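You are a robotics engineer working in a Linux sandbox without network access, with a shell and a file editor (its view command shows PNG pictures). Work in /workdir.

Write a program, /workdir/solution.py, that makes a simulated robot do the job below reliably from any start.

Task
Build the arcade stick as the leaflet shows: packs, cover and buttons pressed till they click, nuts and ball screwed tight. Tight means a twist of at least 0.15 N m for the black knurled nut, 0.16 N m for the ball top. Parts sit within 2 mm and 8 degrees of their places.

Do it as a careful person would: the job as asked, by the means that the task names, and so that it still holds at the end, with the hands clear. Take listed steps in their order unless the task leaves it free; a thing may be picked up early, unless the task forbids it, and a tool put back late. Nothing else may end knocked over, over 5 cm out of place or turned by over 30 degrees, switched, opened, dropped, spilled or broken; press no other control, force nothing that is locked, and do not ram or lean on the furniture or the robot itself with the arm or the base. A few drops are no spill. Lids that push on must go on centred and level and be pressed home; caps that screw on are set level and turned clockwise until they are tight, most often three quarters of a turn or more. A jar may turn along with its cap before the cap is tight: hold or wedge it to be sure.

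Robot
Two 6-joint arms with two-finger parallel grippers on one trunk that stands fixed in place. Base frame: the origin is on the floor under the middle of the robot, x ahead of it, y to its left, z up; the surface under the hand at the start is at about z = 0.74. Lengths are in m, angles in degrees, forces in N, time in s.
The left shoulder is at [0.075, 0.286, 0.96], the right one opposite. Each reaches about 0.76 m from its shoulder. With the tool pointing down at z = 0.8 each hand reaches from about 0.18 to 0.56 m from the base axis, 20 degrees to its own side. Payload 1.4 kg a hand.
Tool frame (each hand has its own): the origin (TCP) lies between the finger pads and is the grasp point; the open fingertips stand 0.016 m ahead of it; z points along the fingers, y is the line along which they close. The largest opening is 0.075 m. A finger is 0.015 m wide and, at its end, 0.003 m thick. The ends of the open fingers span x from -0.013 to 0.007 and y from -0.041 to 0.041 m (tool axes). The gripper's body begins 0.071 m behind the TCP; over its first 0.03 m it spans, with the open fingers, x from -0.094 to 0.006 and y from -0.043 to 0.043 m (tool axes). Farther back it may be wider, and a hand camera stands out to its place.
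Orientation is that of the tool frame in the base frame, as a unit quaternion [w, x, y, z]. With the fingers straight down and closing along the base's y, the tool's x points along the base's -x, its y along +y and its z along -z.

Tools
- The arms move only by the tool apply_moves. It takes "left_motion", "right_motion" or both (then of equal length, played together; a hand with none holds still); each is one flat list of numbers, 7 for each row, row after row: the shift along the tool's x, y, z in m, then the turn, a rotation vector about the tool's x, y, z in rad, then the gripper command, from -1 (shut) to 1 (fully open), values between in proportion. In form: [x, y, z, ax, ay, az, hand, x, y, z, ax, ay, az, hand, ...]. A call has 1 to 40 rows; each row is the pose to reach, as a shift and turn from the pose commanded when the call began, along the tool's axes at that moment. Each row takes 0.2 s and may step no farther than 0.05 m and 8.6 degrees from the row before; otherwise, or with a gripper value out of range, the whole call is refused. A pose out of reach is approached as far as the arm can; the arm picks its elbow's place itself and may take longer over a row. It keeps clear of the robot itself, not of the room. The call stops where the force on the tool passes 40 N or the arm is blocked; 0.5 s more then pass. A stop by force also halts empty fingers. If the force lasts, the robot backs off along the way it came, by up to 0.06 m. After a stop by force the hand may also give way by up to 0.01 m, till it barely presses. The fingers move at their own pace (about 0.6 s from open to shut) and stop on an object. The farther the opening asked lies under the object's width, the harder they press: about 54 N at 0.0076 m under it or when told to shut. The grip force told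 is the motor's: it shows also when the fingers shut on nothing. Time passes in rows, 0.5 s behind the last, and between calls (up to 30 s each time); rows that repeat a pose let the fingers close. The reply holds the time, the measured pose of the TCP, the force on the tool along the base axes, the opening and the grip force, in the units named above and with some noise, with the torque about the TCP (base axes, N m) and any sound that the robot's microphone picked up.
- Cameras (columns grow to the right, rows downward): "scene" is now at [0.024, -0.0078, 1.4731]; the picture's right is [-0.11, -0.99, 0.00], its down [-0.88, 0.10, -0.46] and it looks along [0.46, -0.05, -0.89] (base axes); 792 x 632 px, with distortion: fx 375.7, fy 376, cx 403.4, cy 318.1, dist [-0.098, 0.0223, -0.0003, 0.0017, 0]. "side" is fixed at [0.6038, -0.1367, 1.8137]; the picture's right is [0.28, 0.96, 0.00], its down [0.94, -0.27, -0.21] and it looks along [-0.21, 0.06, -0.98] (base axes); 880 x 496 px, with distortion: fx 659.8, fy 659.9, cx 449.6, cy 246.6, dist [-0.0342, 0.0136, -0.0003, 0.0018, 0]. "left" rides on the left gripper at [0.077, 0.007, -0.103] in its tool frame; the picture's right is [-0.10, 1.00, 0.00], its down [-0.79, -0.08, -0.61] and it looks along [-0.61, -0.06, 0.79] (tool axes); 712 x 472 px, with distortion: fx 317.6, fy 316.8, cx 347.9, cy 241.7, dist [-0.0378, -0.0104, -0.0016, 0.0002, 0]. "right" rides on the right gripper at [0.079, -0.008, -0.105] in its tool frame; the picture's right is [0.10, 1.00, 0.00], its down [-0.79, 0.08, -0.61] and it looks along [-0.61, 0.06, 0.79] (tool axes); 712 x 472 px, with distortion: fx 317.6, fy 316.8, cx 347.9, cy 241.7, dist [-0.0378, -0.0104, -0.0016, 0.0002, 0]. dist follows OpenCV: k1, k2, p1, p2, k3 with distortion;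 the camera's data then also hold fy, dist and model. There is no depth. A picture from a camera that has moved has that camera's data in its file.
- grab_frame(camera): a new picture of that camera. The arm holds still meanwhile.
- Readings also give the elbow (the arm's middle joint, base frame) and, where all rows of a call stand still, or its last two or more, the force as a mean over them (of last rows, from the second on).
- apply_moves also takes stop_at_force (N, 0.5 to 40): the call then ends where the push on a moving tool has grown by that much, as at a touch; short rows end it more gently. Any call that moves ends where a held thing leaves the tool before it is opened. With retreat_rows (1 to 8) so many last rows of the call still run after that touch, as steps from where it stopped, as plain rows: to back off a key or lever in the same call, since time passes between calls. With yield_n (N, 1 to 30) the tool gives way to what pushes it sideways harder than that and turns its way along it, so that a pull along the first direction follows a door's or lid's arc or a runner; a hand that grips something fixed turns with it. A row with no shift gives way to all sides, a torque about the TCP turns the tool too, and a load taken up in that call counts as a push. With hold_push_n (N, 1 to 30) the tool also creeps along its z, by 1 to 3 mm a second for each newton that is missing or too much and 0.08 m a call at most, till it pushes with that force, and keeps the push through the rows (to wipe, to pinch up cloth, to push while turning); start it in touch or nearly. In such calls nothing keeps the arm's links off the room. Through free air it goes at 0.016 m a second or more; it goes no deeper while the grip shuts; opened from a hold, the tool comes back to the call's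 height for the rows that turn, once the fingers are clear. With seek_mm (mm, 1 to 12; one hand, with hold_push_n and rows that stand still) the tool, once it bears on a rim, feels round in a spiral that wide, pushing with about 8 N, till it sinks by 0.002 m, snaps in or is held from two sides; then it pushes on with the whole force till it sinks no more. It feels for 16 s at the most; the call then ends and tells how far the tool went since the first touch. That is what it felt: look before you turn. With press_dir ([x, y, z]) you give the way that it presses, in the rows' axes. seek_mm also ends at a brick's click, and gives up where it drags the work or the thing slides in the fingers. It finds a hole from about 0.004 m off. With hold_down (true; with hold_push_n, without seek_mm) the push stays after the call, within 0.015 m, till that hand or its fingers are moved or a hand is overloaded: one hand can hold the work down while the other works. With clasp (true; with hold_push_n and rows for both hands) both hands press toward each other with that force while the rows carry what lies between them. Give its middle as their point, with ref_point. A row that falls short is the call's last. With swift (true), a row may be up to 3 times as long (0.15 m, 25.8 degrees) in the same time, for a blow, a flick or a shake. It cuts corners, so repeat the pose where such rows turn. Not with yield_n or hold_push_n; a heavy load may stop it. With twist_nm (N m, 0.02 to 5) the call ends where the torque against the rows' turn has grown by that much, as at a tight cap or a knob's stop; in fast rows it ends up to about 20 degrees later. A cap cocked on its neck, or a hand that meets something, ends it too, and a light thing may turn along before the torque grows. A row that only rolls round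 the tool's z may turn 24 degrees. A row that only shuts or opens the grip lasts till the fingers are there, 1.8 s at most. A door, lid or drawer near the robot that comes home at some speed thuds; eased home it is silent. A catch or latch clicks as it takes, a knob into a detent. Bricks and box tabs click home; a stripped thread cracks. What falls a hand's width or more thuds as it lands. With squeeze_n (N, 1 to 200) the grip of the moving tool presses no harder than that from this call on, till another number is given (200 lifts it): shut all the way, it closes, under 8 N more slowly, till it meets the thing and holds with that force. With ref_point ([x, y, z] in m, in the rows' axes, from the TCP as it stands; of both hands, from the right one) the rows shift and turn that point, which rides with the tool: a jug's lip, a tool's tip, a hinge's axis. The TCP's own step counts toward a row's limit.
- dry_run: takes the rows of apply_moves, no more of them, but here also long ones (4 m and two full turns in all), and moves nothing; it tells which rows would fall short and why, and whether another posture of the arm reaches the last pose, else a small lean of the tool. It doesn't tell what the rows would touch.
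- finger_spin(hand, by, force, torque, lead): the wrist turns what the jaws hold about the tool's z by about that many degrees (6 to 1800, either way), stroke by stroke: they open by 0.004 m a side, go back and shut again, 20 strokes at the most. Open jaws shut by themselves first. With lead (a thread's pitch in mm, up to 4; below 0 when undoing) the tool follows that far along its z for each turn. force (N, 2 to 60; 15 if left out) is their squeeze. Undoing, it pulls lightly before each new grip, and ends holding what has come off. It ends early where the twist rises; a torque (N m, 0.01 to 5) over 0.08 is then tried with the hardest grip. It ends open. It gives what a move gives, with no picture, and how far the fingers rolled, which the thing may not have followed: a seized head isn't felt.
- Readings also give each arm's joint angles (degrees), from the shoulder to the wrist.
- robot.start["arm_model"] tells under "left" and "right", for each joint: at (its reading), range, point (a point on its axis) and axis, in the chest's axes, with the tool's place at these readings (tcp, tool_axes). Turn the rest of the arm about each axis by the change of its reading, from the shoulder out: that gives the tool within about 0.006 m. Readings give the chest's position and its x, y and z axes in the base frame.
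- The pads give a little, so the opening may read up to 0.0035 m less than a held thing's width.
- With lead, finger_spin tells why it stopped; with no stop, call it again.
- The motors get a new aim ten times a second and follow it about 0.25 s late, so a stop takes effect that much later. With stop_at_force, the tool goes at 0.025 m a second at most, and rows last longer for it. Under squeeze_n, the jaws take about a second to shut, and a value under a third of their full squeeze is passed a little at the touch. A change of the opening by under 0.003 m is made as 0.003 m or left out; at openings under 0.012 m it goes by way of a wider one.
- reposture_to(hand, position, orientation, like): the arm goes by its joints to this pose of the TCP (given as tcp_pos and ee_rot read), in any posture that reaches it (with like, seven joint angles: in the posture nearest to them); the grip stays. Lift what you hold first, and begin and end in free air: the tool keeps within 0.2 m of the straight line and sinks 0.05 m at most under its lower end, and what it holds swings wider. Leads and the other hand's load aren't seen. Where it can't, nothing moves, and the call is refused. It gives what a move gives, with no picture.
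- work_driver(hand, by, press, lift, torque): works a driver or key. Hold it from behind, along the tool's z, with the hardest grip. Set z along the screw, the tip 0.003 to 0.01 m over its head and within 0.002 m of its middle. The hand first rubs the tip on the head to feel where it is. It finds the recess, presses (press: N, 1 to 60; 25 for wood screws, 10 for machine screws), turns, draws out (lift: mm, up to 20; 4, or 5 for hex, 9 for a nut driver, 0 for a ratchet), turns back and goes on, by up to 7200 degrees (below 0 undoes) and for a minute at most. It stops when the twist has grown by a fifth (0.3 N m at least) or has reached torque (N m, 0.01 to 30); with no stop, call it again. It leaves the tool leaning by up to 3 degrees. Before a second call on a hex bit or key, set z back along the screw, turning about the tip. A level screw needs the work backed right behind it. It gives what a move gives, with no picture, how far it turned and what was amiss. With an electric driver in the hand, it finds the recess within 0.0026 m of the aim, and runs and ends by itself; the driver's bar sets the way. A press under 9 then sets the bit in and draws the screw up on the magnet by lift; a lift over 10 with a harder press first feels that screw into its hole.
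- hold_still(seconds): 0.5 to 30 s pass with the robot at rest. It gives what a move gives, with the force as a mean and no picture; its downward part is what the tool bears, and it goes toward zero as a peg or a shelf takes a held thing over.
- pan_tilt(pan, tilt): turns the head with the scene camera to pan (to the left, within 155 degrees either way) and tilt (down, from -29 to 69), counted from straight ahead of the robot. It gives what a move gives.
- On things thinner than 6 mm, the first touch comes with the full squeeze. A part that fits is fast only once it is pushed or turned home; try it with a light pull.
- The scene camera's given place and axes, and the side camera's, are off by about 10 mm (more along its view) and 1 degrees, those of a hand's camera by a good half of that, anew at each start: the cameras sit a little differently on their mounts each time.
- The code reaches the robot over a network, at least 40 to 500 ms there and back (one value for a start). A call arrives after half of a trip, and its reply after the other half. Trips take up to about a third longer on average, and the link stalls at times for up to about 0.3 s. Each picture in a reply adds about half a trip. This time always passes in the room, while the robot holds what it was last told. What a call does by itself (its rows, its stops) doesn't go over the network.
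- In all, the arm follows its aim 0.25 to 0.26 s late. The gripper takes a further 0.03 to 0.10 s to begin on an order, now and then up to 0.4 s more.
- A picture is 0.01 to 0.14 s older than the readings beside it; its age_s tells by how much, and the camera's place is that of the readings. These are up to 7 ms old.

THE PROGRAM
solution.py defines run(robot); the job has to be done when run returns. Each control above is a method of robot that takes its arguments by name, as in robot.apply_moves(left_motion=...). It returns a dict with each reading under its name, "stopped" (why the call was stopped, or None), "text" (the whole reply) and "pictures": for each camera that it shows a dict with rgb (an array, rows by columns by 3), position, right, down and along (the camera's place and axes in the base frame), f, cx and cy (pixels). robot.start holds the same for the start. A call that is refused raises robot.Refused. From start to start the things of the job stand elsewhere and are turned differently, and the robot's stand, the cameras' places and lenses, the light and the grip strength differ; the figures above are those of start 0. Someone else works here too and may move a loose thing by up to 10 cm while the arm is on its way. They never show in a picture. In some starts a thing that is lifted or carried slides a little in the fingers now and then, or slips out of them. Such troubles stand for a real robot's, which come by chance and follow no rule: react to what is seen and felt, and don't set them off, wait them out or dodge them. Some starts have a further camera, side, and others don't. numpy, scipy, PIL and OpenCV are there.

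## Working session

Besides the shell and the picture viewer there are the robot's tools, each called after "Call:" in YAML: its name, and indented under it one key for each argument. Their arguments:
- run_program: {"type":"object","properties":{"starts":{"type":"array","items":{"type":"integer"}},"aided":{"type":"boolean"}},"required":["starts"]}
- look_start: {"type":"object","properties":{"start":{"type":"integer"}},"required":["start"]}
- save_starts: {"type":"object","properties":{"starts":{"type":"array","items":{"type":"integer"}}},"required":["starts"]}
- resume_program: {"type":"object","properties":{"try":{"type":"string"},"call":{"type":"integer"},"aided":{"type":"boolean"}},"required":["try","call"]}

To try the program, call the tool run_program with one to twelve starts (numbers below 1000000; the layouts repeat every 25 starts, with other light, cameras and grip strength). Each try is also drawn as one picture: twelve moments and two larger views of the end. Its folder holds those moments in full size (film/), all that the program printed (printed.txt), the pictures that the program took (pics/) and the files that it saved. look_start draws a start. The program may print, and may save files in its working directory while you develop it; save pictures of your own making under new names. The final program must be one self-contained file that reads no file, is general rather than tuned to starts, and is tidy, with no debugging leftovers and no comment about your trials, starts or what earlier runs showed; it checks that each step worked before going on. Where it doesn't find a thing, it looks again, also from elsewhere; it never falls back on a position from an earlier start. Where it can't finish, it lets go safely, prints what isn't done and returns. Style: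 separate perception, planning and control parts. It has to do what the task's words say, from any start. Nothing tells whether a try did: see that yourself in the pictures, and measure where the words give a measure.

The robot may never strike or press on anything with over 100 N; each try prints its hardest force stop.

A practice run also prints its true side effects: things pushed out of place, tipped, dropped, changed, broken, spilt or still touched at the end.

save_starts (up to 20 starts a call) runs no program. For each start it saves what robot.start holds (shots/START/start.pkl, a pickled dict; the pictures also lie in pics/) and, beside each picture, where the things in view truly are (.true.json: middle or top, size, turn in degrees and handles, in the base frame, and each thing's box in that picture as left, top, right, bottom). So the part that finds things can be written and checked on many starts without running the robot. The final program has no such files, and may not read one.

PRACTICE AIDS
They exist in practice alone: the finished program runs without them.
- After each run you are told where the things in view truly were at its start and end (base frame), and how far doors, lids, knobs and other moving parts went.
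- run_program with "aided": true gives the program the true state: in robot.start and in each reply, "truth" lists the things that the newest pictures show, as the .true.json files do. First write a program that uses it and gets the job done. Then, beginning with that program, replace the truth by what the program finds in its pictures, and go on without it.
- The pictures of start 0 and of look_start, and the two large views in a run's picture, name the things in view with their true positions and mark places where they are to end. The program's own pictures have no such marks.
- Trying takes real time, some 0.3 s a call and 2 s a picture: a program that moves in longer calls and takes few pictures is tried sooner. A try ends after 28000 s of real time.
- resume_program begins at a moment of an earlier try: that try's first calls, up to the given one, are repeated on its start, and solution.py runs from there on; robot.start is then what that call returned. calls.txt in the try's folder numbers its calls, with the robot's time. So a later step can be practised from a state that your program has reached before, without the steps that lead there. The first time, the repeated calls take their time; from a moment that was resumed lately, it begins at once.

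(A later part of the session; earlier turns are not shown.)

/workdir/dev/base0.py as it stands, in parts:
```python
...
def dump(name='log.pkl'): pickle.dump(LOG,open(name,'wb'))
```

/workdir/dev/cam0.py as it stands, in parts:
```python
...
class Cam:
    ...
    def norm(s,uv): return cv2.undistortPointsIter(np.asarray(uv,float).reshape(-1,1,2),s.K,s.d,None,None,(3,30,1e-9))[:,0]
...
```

```bash
cd /workdir; ls runs; grep -h wall runs/*/printed.txt; ls -la --time-style=full-iso runs/*/log.pkl; head -c 5000 runs/005_start0/printed.txt | cut -c1-400
```

```text
003_start0
004_start0
005_start0
005_start20
005_start4
005_start9
wall 15.014873266220093
wall 153.89291143417358
wall 257.39057326316833
wall 11.100632667541504
wall 118.04140949249268
wall 208.26460671424866
wall 7.118617057800293
wall 95.71377849578857
wall 188.6584038734436
wall 10.753987550735474
wall 120.68146252632141
wall 226.4398467540741
-rw-r--r-- 1 agent agent 11097589 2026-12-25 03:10:26.498315821 +0000 runs/003_start0/log.pkl
-rw-r--r-- 1 agent agent 45481347 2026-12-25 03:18:35.542336448 +0000 runs/004_start0/log.pkl
-rw-r--r-- 1 agent agent 34002100 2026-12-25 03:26:15.074355830 +0000 runs/005_start0/log.pkl
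-rw-r--r-- 1 agent agent 34001919 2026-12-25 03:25:25.830353753 +0000 runs/005_start20/log.pkl
-rw-r--r-- 1 agent agent 34002072 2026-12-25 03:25:06.254352927 +0000 runs/005_start4/log.pkl
-rw-r--r-- 1 agent agent 34001955 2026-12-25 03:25:44.358354534 +0000 runs/005_start9/log.pkl
right [-45.  10.  90.  80.  90. -15.] dq [ 0.  -0.7 -0.5  0.9  0.3  0.4] dir [-1.  1.  1. -1.  1. -1.] None []
left [-45.  10.  90.  80.  90. -15.] dq [ 0.4  0.6 -0.2 -0.6  0.4  0.7] dir [-1. -1.  1.  1. -1. -1.] None []
{'stopped': None, 'text': 'every row is in reach', 'every row is in reach': '', 'truth': [{'name': 'lever unit', 'centre': [0.445, 0.125, 0.782], 'size': [0.054, 0.104, 0.069], 'yaw': -90.0, 'tilt': 0, 'foot_top_z': [0.748, 0.817]}, {'name': 'shaft sleeve', 'centre': [0.262, -0.114, 0.762], 'size': [0.014, 0.014, 0.029], 'yaw': 94.0, 'tilt': 0, 'foot_top_z': [0.748, 0.777]}, {'name': 'dust washer'
wall 15.014873266220093
left [ 37.   38.4  60.   68.4  66.2 -75.6] dq [-0.2 -0.8  0.7  0.3  0.4 -0.1] dir [ 1.  1. -1. -1. -1. -1.] None []
left [ 42.7  35.7  63.9  58.   88.1 -50.7] dq [-0.3  0.9 -0.1  0.5 -0.6 -0.5] dir [ 1. -1.  1. -1.  1.  1.] None []
left [ 31.6  36.7  77.3  63.9  74.  102. ] dq [ 0.4  0.1 -0.1 -0.2  0.6 -0.5] dir [-1.  1.  1.  1. -1.  1.] None []
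left [ 52.7   5.3 115.6  35.5  95.7 -60.4] dq [-0.1  0.9 -0.8  0.7 -0.3  0.5] dir [ 1. -1.  1. -1.  1. -1.] None []
left [ 42.1  22.7  90.7  54.3  73.  106.7] dq [ 0.3 -0.8  0.7 -0.3  0.6 -0.2] dir [-1.  1. -1.  1. -1.  1.] None []
left [ 56.4  42.6  67.   69.2 107.5 -26.7] dq [-0.4 -0.5  0.3 -0.  -0.4  0.3] dir [ 1.  1. -1.  1.  1. -1.] None []
left [26.5 26.2 88.1 53.  84.  21.8] dq [ 0.1  1.4 -1.3  1.1  0.4 -0.5] dir [-1. -1.  1. -1. -1.  1.] None []
left [50.  48.7 48.  63.1 84.7 16.8] dq [-0.1 -0.4 -0.3  0.  -0.4  0.3] dir [ 1.  1. -1.  1.  1. -1.] None []
left [ 44.1  28.7  70.4  63.6 105.1  11.5] dq [ 0.   1.2 -1.  -0.1 -0.6  0.3] dir [-1. -1.  1.  1.  1. -1.] None []
left [ 41.5  25.9  73.8  67.6  73.2 -69.1] dq [ 0.3  1.1 -0.7 -0.2  0.4  0.4] dir [-1. -1.  1.  1. -1. -1.] None []
left [ 39.2  40.9  59.9  67.2  85.7 -12.3] dq [ 0.2 -0.8  0.8 -0.3 -0.2 -0.1] dir [-1.  1. -1. -1.  1.  1.] None []
left [35.8 25.6 82.3 64.3 76.7 52.8] dq [ 0.2  1.  -0.4  0.1  0.6 -0.3] dir [-1. -1.  1. -1. -1.  1.] None []
left [20.7 39.8 71.4 71.9 71.2 23.7] dq [-0.  -0.5  0.4 -0.5  0.7  0.4] dir [-1.  1. -1.  1. -1. -1.] None []
left [ 49.1  36.6  69.8  75.4  87.6 -40.6] dq [-0.2  1.1  0.  -0.2 -0.5  0.6] dir [ 1. -1. -1.  1.  1. -1.] None []
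left [31.  43.3 70.4 77.7 64.8 96.3] dq [ 0.2 -0.5 -0.4 -0.2  0.6 -0.5] dir [-1.  1.  1.  1. -1.  1.] None []
left [ 40.9  38.3  62.5  64.4 105.  110.9] dq [-0.2  1.2  0.3  0.8 -0.4  0. ] dir [ 1. -1. -1. -1.  1.  1.] None []
left [-45.  10.  90.  80.  90. -15.] dq [ 0.   0.6 -0.2 -0.6  0.5  0.2] dir [-1. -1.  1.  1. -1. -1.] None []
wall 153.89291143417358
right [ 52.8  17.9  86.   69.  109.8 -27.7] dq [-0.5 -0.4  0.1  0.6 -0.3  0.2] dir [ 1.  1. -1. -1.  1. -1.] None []
right [19.2 13.1 96.2 69.7 84.2 94.9] dq [ 0.2  0.8 -0.3  0.1  0.6 -0.6] dir [-1. -1.  1.  1. -1.  1.] None []
right [ 24.9   5.7 103.5  55.1 102.  -23.6] dq [-0.2  0.8 -0.7  0.8 -0.6  0.8] dir [ 1. -1.  1. -
```

```bash
cd /workdir; cat > /tmp/t.py <<'EOF'
exec(open('dev/cam0.py').read())
out=[]
for h in ('left','right'):
    ims=np.array([cv2.imread(f'shots/{i}/pics/000_{h}.png') for i in range(25)])
    g=ims.max(-1)
    m=(g<75).mean(0)
    out.append(np.hstack([cv2.applyColorMap((m*255).astype(np.uint8),cv2.COLORMAP_JET),np.median(ims,0).astype(np.uint8)]))
    for i in range(0,25,6):
        s=pickle.load(open(f'shots/{i}/start.pkl','rb')); c=Cam(s['pictures'][h]); q=s[h+'_ee_rot']; R=Rot.from_quat([*q[1:],q[0]]).as_matrix()
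        print(h,i,R.T@(c.p-s[h+'_tcp_pos']),np.degrees(Rot.from_matrix(R.T@c.R).as_rotvec()),c.K[[0,1,0,1],[0,1,2,2]],c.d)
cv2.imwrite('v/a.png',np.vstack(out))
EOF
python3 /tmp/t.py
```

```text
left 0 [ 0.0763  0.0085 -0.1028] [-28.5075 -31.2752  91.6973] [317.6 316.8 347.9 241.7] [-0.0378 -0.0104 -0.0016  0.0002  0.    ]
left 6 [ 0.0781  0.0071 -0.1049] [-28.3354 -31.3246  91.8245] [317.6 316.8 347.9 241.7] [-0.0378 -0.0104 -0.0016  0.0002  0.    ]
left 12 [ 0.081   0.0076 -0.105 ] [-28.443  -31.4211  91.8817] [317.6 316.8 347.9 241.7] [-0.0378 -0.0104 -0.0016  0.0002  0.    ]
left 18 [ 0.0779  0.0069 -0.1049] [-28.6322 -31.3487  91.7951] [317.6 316.8 347.9 241.7] [-0.0378 -0.0104 -0.0016  0.0002  0.    ]
left 24 [ 0.0801  0.0065 -0.1053] [-28.3893 -31.3185  91.851 ] [317.6 316.8 347.9 241.7] [-0.0378 -0.0104 -0.0016  0.0002  0.    ]
right 0 [ 0.0795 -0.0083 -0.1049] [-30.6064 -27.7096  81.109 ] [317.6 316.8 347.9 241.7] [-0.0378 -0.0104 -0.0016  0.0002  0.    ]
right 6 [ 0.08   -0.0076 -0.1047] [-30.4691 -27.7668  81.1061] [317.6 316.8 347.9 241.7] [-0.0378 -0.0104 -0.0016  0.0002  0.    ]
right 12 [ 0.0787 -0.0075 -0.1046] [-30.5327 -27.8021  81.0884] [317.6 316.8 347.9 241.7] [-0.0378 -0.0104 -0.0016  0.0002  0.    ]
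right 18 [ 0.0801 -0.0074 -0.1048] [-30.6641 -27.6283  81.2203] [317.6 316.8 347.9 241.7] [-0.0378 -0.0104 -0.0016  0.0002  0.    ]
right 24 [ 0.0789 -0.0068 -0.1047] [-30.4957 -27.7723  81.2011] [317.6 316.8 347.9 241.7] [-0.0378 -0.0104 -0.0016  0.0002  0.    ]
```

View /workdir/v/a.png

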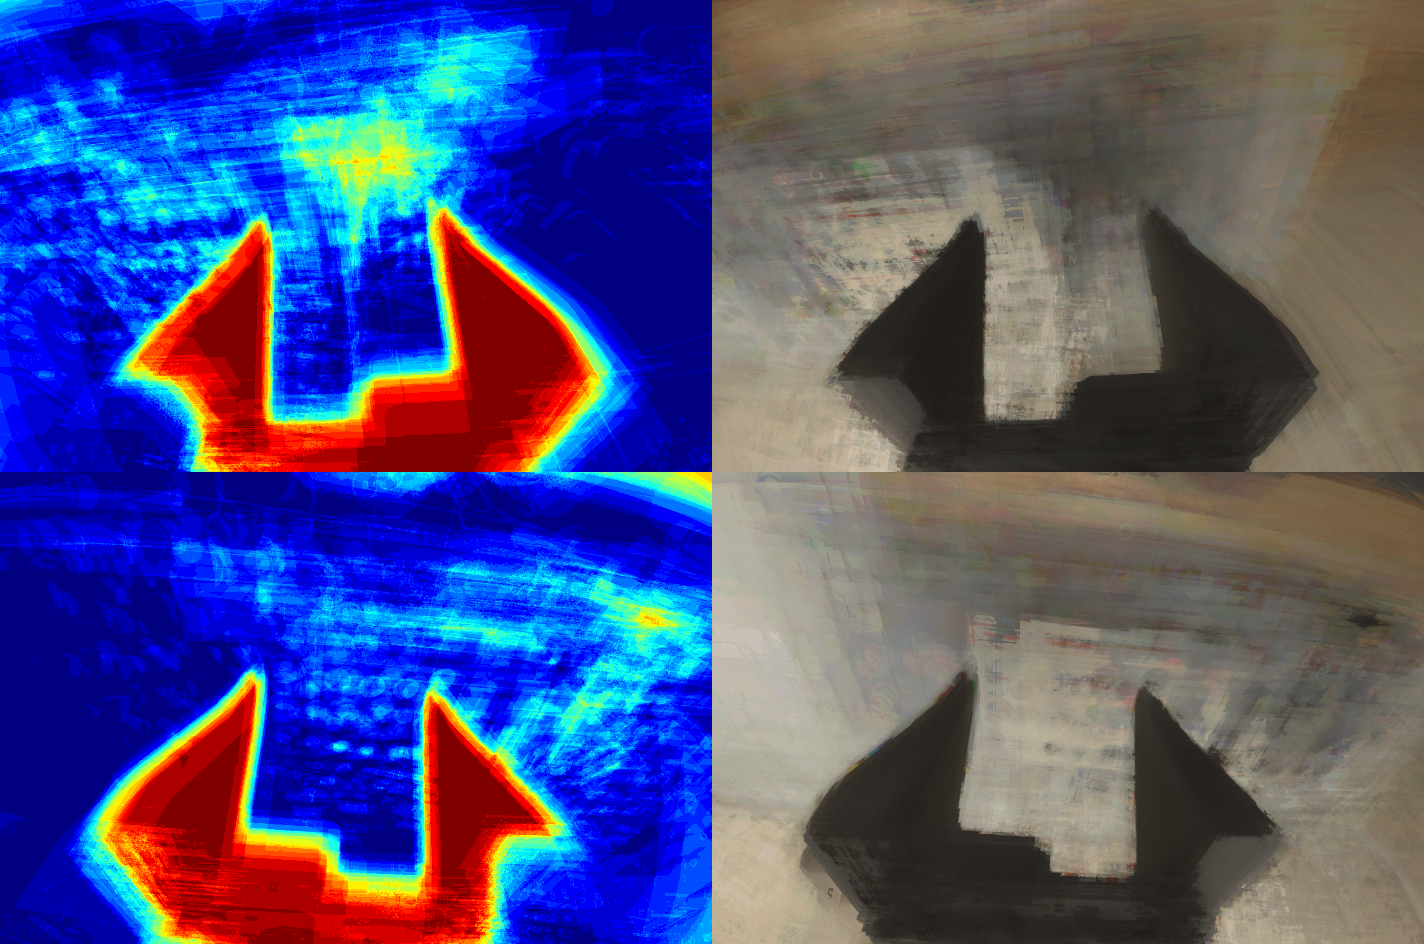

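```bash
cd /workdir; cat > /tmp/t.py <<'EOF'
exec(open('dev/cam0.py').read())
L=pickle.load(open('runs/004_start0/log.pkl','rb'))
mx=np.percentile([l[2]['pictures']['left']['rgb'] for l in L[:24]],80,axis=0).astype(np.uint8)
ims=[mx]+[L[i][2]['pictures']['left']['rgb'] for i in (25,27)]
o=[]
for im in ims:
    im=(255*(im/255.)**0.55).astype(np.uint8)[180:472,130:630,::-1]
    im=cv2.resize(np.ascontiguousarray(im),None,fx=2,fy=2,interpolation=cv2.INTER_CUBIC)
    for x in range(150,630,50): cv2.putText(im,str(x),((x-130)*2,12),0,0.4,(0,0,255),1); cv2.line(im,((x-130)*2,0),((x-130)*2,20),(0,0,255),1)
    for y in range(200,472,50): cv2.putText(im,str(y),(0,(y-180)*2),0,0.4,(0,0,255),1); cv2.line(im,(0,(y-180)*2),(30,(y-180)*2),(0,0,255),1)
    o.append(im)
o.append(o[-1]*0)
cv2.imwrite('v/a.png',np.vstack([np.hstack(o[:2]),np.hstack(o[2:])]))
EOF
python3 /tmp/t.py
```

```text
(no output)
```

View /workdir/v/a.png

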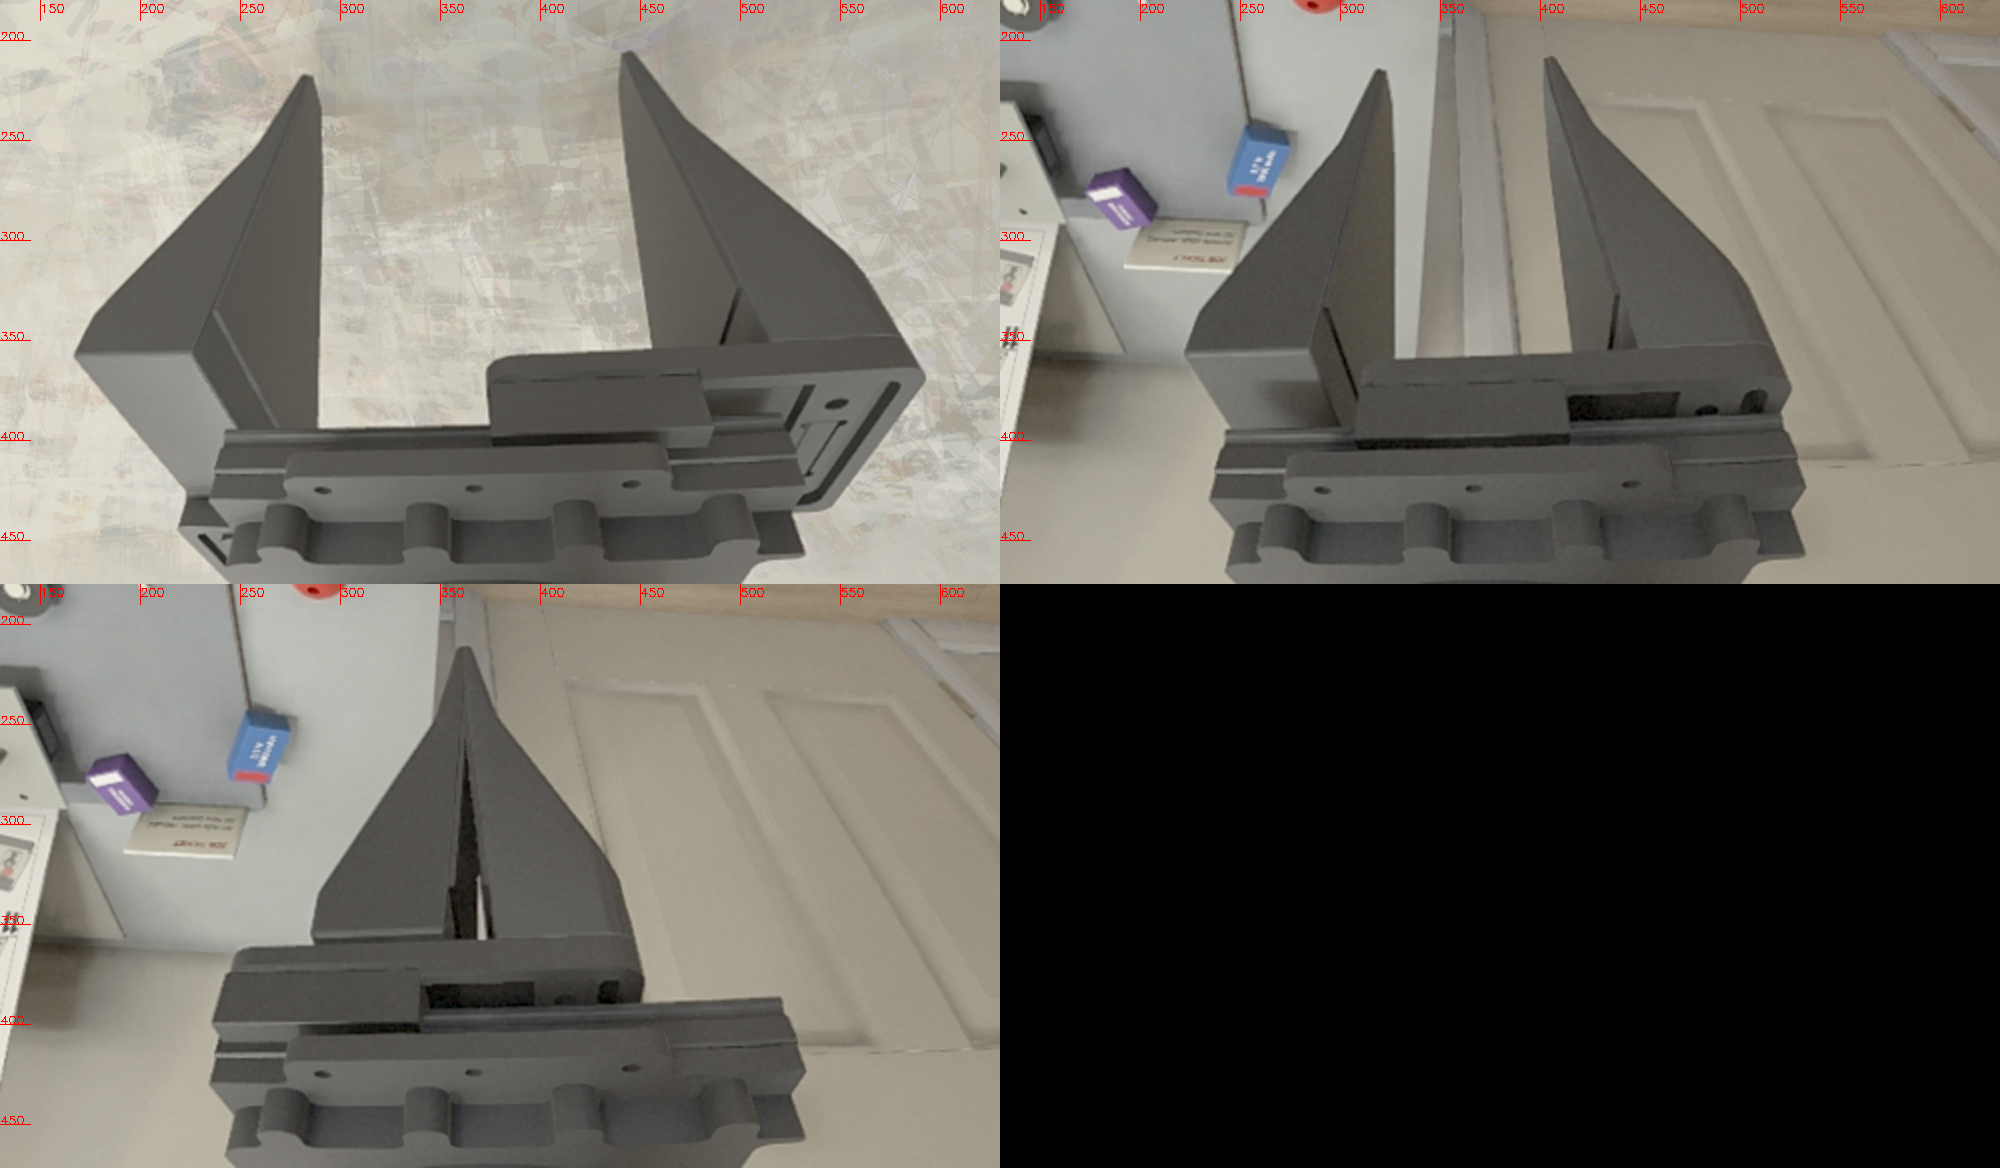

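```bash
cd /workdir; cat > /tmp/t.py <<'EOF'
exec(open('dev/cam0.py').read())
L=pickle.load(open('runs/004_start0/log.pkl','rb'))
def W(px,off): 
    px=np.array(px,float)-off; return np.c_[0.53-px[:,1]*0.0004,0.09-px[:,0]*0.0004]
A=cv2.getAffineTransform(np.float32([[980,700],[1726,755],[1715,1215]]),np.float32([[94,150],[94,-150],[-94,-150]]))
p4=np.array([(1370,971),(1464,942),(1556,947),(1645,966),(1366,1067),(1460,1036),(1552,1041),(1643,1060),(1469,814),(1560,820),(1650,826),
 (1030,747),(1160,757),(1158,827),(1028,819),(1183,759),(1292,767),(1290,836),(1181,830),(996,719),(1705,772),(1694,1193),(1116,910),(1678,1163),(1678,1172),(1678,1181),(1678,1185),(1011,734),(1008,826),(1307,755),(1304,846)],float)
m=p4@A[:,:2].T+A[:,2]; print(np.round(m,1).tolist())
p1=np.array([(464,329),(559,300),(650,305),(740,325),(459,424),(555,393),(646,398),(736,417),(565,173),(656,179),(745,184),(800,131)],float)
H,_=cv2.findHomography(p1,m[list(range(11))+[20]])
print(np.round(cv2.perspectiveTransform(np.array([[(37,541),(61,519),(150,320),(263,325),(258,433),(143,428),(212,270),(197,483),(396,503),(396,512),(396,521),(396,525)]],float),H)[0],1).tolist())
EOF
python3 /tmp/t.py
```

```text
[[-4.8, -9.2], [9.8, -46.6], [10.6, -83.6], [5.5, -119.5], [-44.1, -8.5], [-28.6, -45.9], [-27.9, -82.9], [-32.9, -119.6], [62.2, -47.4], [62.5, -84.0], [62.7, -120.2], [76.3, 129.5], [76.2, 77.2], [47.5, 77.3], [46.9, 129.6], [76.0, 67.9], [76.1, 24.1], [47.8, 24.2], [47.0, 68.1], [86.7, 143.4], [86.4, -141.7], [-85.7, -141.4], [12.4, 93.4], [-73.9, -134.6], [-77.6, -134.7], [-81.2, -134.8], [-82.9, -134.9], [81.1, 137.2], [43.4, 137.6], [81.4, 18.2], [44.2, 18.5]]
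[[-104.1, 158.6], [-94.5, 149.3], [-10.6, 116.4], [-9.3, 71.4], [-53.6, 72.0], [-54.9, 117.9], [11.6, 92.4], [-75.8, 95.7], [-78.2, 16.0], [-81.9, 15.9], [-85.6, 15.8], [-87.2, 15.7]]
```

```bash
mkdir -p /workdir/src && cd /workdir; cat > dev/core0.py <<'EOF'
import numpy as np, cv2, pickle, sys, time
from scipy.spatial.transform import Rotation as Rot
from scipy.optimize import least_squares
np.set_printoptions(precision=3,suppress=True,linewidth=190)
MM=1e-3
def rotvec_matrix(w): return cv2.Rodrigues(np.asarray(w,float))[0]
def matrix_rotvec(R): return Rot.from_matrix(R).as_rotvec()
def pose(R=None,p=(0,0,0)):
    T=np.eye(4)
    if R is not None: T[:3,:3]=R
    T[:3,3]=p; return T
def inv(T): return pose(T[:3,:3].T,-T[:3,:3].T@T[:3,3])
def carry(T,P): return np.asarray(P,float)@T[:3,:3].T+T[:3,3]
def twist(x): return pose(rotvec_matrix(x[3:6]),x[:3])
def untwist(T): return np.r_[T[:3,3],matrix_rotvec(T[:3,:3])]
def unit(v): return v/np.maximum(np.linalg.norm(v,axis=-1,keepdims=True),1e-12)
def rz(d): return rotvec_matrix([0,0,np.radians(d)])
def ry(d): return rotvec_matrix([0,np.radians(d),0])
def rx(d): return rotvec_matrix([np.radians(d),0,0])
def quat_R(q): return Rot.from_quat([q[1],q[2],q[3],q[0]]).as_matrix()
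class Picture:
    def __init__(s,pic):
        s.rgb=np.asarray(pic['rgb']); s.told=pose(Rot.from_matrix(np.array([pic['right'],pic['down'],pic['along']]).T).as_matrix(),pic['position'])
        s.K=np.array([[pic['f'],0,pic['cx']],[0,pic['fy'],pic['cy']],[0,0,1]]); s.dist=np.array(pic['dist'],float)
        s.colour=cv2.GaussianBlur(s.rgb.astype(np.float32),(0,0),0.7); s.grey=s.colour.mean(2); s.usable=np.ones(s.grey.shape,np.uint8)
    def project(s,X):
        z=np.maximum(X[...,2],1e-3); x=X[...,0]/z; y=X[...,1]/z; r2=np.minimum(x*x+y*y,3)
        k1,k2,p1,p2,k3=s.dist; g=1+k1*r2+k2*r2*r2
        return np.stack([s.K[0,0]*(x*g+2*p1*x*y+p2*(r2+2*x*x))+s.K[0,2],s.K[1,1]*(y*g+p1*(r2+2*y*y)+2*p2*x*y)+s.K[1,2]],-1)
    def rays(s,uv):
        x=cv2.undistortPointsIter(np.asarray(uv,float).reshape(-1,1,2),s.K,s.dist,None,None,(3,30,1e-9))[:,0]; return np.c_[x,np.ones(len(x))]
def sample(img,uv,mode=cv2.INTER_LINEAR):
    uv=np.asarray(uv,np.float32)
    if uv.ndim==2: return cv2.remap(img,uv[None],None,mode)[0]
    return cv2.remap(img,uv,None,mode)
def find_edges(img,uv,n,reach,floor=4):
    st=np.arange(-reach-1,reach+1.01,0.5); t=n[:,::-1]*[1,-1]
    pts=uv[:,None]+st[None,:,None]*n[:,None]
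    prof=(sample(img,pts)*2+sample(img,pts+t[:,None])+sample(img,pts-t[:,None]))/4
    d=prof[:,2:]-prof[:,:-2]; st=st[1:-1]
    mid=d[:,1:-1]; pk=(mid>=d[:,:-2])&(mid>d[:,2:])&(mid>floor)
    sc=np.where(pk,np.sqrt(np.maximum(mid,0))*np.exp(-0.5*(st[1:-1]/reach)**2),0)
    k=sc.argmax(1); i=np.arange(len(k)); a,b,c=d[i,k],d[i,k+1],d[i,k+2]
    off=st[k+1]+0.25*(a-c)/np.minimum(a-2*b+c,-1e-6)
    return off,np.where(sc[i,k]>0,b,0)
EOF
cat > dev/caseba.py <<'EOF'
exec(open('dev/core0.py').read())
G0=np.r_[np.ravel([[-4.8,-9.2],[9.8,-46.6],[10.6,-83.6],[5.5,-119.5],[-44.1,-8.5],[-28.6,-45.9],[-27.9,-82.9],[-32.9,-119.6],[62.2,-47.4],[62.5,-84.0],[62.7,-120.2]]),15.2,12.2,
 47,76,77,129.5, 47.5,76,24,68, -53,-10,71.5,115.5, -77.6,-73.9,-134.6,15.5, -95,95,-150,150]
def case_pts(g):
    P=[];N=[];I=[]
    a=np.linspace(0,2*np.pi,24,endpoint=False); c=np.c_[np.cos(a),np.sin(a)]
    for k in range(11): P.append(g[2*k:2*k+2]+c*g[22+(k>7)]); N.append(c); I+=[k]*24
    for k in range(5):
        x0,x1,y0,y1=g[24+4*k:28+4*k]; sg=-1 if k==4 else 1
        nx,ny=[(6,10),(6,10),(8,8),(0,24),(24,36)][k]
        tx=(np.arange(nx)+1)/(nx+1); ty=(np.arange(ny)+1)/(ny+1)
        for x,s in ((x0,-1),(x1,1)):
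            if k==4 and s==1: continue
            P.append(np.c_[np.full(ny,x),y0+(y1-y0)*ty]); N.append(np.tile([s*sg,0],(ny,1))); I+=[11+k]*ny
        for y,s in ((y0,-1),(y1,1)):
            P.append(np.c_[x0+(x1-x0)*tx,np.full(nx,y)]); N.append(np.tile([0,s*sg],(nx,1))); I+=[11+k]*nx
    P=np.vstack(P)*MM; N=np.vstack(N); z=np.zeros((len(P),1))
    return np.hstack([P,z]),np.hstack([N,z]),np.array(I)
def template(g,res):
    xs=np.arange(-115,115.1,res); ys=np.arange(-170,170.1,res); X,Y=np.meshgrid(xs,ys,indexing='ij')
    T=((abs(X)<95)&(abs(Y)<150)).astype(np.float32)*.6+.4
    for k in range(11): T[np.hypot(X-g[2*k],Y-g[2*k+1])<g[22+(k>7)]]=0
    for k in range(3):
        x0,x1,y0,y1=g[24+4*k:28+4*k]; T[(X>x0)&(X<x1)&(Y>y0)&(Y<y1)]=0
    return cv2.GaussianBlur(T,(0,0),1)-cv2.GaussianBlur(T,(0,0),5)
def coarse(pic,Tcam,Tcase,g):
    res=2; T=template(g,res); best=(-1e9,)
    xs=np.arange(-115-60,115+60.1,res); ys=np.arange(-170-60,170+60.1,res); X,Y=np.meshgrid(xs,ys,indexing='ij')
    lg=np.log(pic.grey+15)
    for th in (-6,-3,0,3,6):
        for dz in (-0.015,0,0.015):
            C=Tcase@pose(rz(th),(0,0,dz)); uv=pic.project(carry(inv(Tcam)@C,np.stack([X*MM,Y*MM,0*X],-1)))
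            m=sample(pic.usable,uv,cv2.INTER_NEAREST).astype(np.float32); I=sample(lg,uv)*m
            B=(cv2.GaussianBlur(I,(0,0),1)/(cv2.GaussianBlur(m,(0,0),1)+1e-4)-cv2.GaussianBlur(I,(0,0),5)/(cv2.GaussianBlur(m,(0,0),5)+1e-4))*m
            S=cv2.matchTemplate(np.clip(B,-.5,.5),T,cv2.TM_CCORR); i,j=np.unravel_index(S.argmax(),S.shape)
            if S[i,j]>best[0]: best=(S[i,j],C@pose(None,((i-30)*res*MM,(j-30)*res*MM,0)))
    return inv(Tcam)@best[1]
def measure(pic,T,P,N,reach):
    uv=pic.project(carry(T,P)); tg=np.cross(N,[0,0,1]); t=unit(pic.project(carry(T,P+tg*1e-4))-uv); n=t[:,::-1]*[1,-1]
    n*=np.sign(((pic.project(carry(T,P+N*1e-4))-uv)*n).sum(1))[:,None]
    off,s=find_edges(pic.grey,uv,n,reach,6); vis=sample(pic.usable,uv,cv2.INTER_NEAREST)>0
    return uv+n*off[:,None],n,(s>0)&vis,vis
def fitpose(pic,T,g,reaches=(10,7,5,3,2,2)):
    P,N,I=case_pts(g)
    for reach in reaches:
        e,n,ok,vis=measure(pic,T,P,N,reach)
        for it in range(3):
            f=lambda T:((pic.project(carry(T,P))-e)*n).sum(1)
            r=f(T); J=np.array([(f(T@twist(d*1e-6))-r)/1e-6 for d in np.eye(6)]).T
            w=ok/(1+(r/(0.25*reach))**2); H=J.T@(J*w[:,None])
            T=T@twist(-np.linalg.solve(H+np.diag([1e4]*3+[1e2]*3),J.T@(w*r)))
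    good=ok&(abs(r)<1)
    return T,H,good.sum(),vis.sum(),np.sqrt((r[good]**2).mean())
def load(run):
    L=[l for l in pickle.load(open(run+'/log.pkl','rb')) if l[1]!='scene']; out=[]
    for h in ('left','right'):
        ls=[l for l in L if l[1]==h]; mx=np.percentile([l[2]['pictures'][h]['rgb'].mean(2) for l in ls],75,axis=0)
        m=cv2.morphologyEx((mx<95).astype(np.uint8),cv2.MORPH_OPEN,np.ones((2,2))); n,lab=cv2.connectedComponents(m); m=(lab==lab[460,360]).astype(np.uint8); m[370:]=1
        us=1-cv2.dilate(m,np.ones((11,11))); us[:4]=0; us[:,:4]=0; us[:,-4:]=0
        for l in ls:
            p=Picture(l[2]['pictures'][h]); p.usable=us; p.colour=None; p.hand=h; p.last=l[3]; p.qc=l[4]; p.q0=l[5]; out.append(p)
    return out
OFF={0:(0,0),9:(0,.1),20:(.1,.15),4:(.1,0)}
if __name__=='__main__':
    pics=[]; g=G0.copy()
    for s,(dx,dy) in OFF.items():
        for p in load(f'runs/005_start{s}'):
            p.start=s; p.T=coarse(p,p.told,pose(None,(0.40+dx,-0.09+dy,0.79)),g); pics.append(p)
    for rnd in range(5):
        for p in pics: p.T,p.H,p.good,p.vis,p.rms=fitpose(p,p.T,g,(10,7,5,3,2,2) if rnd<3 else (2,2))
        print('round',rnd,'rms',np.median([p.rms for p in pics]),'frac',np.percentile([p.good/p.vis for p in pics],[0,5,25,50]))
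        P,N,I=case_pts(g); dP=[(case_pts(g+d*1e-3)[0]-P)/1e-3 for d in np.eye(len(g))]
        A=np.eye(len(g))*1e-3; b=np.zeros(len(g))
        for k in (40,42,43): A[k,k]+=1e7
        for p in pics:
            if p.good/p.vis<(0.3 if rnd<1 else 0.6): continue
            reach=(5,3,2,2,2)[rnd]
            e,n,ok,vis=measure(p,p.T,P,N,reach); f=lambda T,P:((p.project(carry(T,P))-e)*n).sum(1)
            r=f(p.T,P); J=np.array([(f(p.T@twist(d*1e-6),P)-r)/1e-6 for d in np.eye(6)]).T
            JP=np.array([(f(p.T,P+d*1e-6)-r)/1e-6 for d in np.eye(3)]).T; Jg=np.array([(JP*d).sum(1) for d in dP]).T
            w=ok/(1+(r/(0.3*reach))**2); Hi=np.linalg.inv(J.T@(J*w[:,None])); C=Jg.T@(J*w[:,None])
            A+=Jg.T@(Jg*w[:,None])-C@Hi@C.T; b+=Jg.T@(w*r)-C@Hi@(J.T@(w*r))
        g=g-np.linalg.solve(A,b)
    print(g[:22].reshape(-1,2).round(2).tolist(),g[22:24],g[24:].reshape(-1,4).round(2).tolist())
    print([(p.start,int(p.good),int(p.vis)) for p in pics if p.good/p.vis<.75])
    pickle.dump((g,[dict(start=p.start,hand=p.hand,T=p.T,H=p.H,good=p.good,vis=p.vis,told=p.told,last={k:v for k,v in p.last.items() if k not in('pictures','truth')},qc=p.qc,q0=p.q0) for p in pics]),open('dev/cal.pkl','wb'))
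    # orthophoto
    xs=np.arange(110,-110,-.25); ys=np.arange(165,-165,-.25); X,Y=np.meshgrid(xs,ys,indexing='ij'); acc=[]
    for p in pics[:32:2]:
        uv=p.project(carry(p.T,np.stack([X*MM,Y*MM,0*X],-1))); im=sample(p.rgb,uv).astype(np.float16); im[sample(p.usable,uv,cv2.INTER_NEAREST)==0]=np.nan; acc.append(im)
    cv2.imwrite('v/a.png',np.nan_to_num(np.nanmean(np.array(acc),0,dtype=np.float32)).astype(np.uint8)[...,::-1])
EOF
time python3 dev/caseba.py 2>&1 | grep -v Warn
```

```text
round 0 rms 0.44477157957012164 frac [0.233 0.583 0.655 0.709]
round 1 rms 0.21618605582894473 frac [0.205 0.929 0.96  0.971]
round 2 rms 0.19652003189357145 frac [0.198 0.951 0.974 0.978]
round 3 rms 0.19989177260934704 frac [0.203 0.949 0.975 0.984]
round 4 rms 0.19257463647392042 frac [0.201 0.976 0.991 0.995]
[[-3.94, -8.0], [10.03, -44.96], [10.02, -81.91], [4.06, -118.88], [-41.86, -8.0], [-27.91, -44.95], [-27.92, -81.92], [-33.91, -118.87], [62.0, -44.97], [62.0, -81.94], [61.99, -118.89]] [14.719 11.629] [[47.84, 76.13, 78.73, 127.05], [47.8, 76.13, 26.85, 69.07], [-49.22, -6.64, 70.56, 113.26], [-77.73, -73.93, -129.68, 20.84], [-95.0, 93.09, -150.0, 150.0]]
[(0, 110, 223), (4, 91, 453)]
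real	0m24.658s
user	0m24.262s
sys	0m1.198s
```

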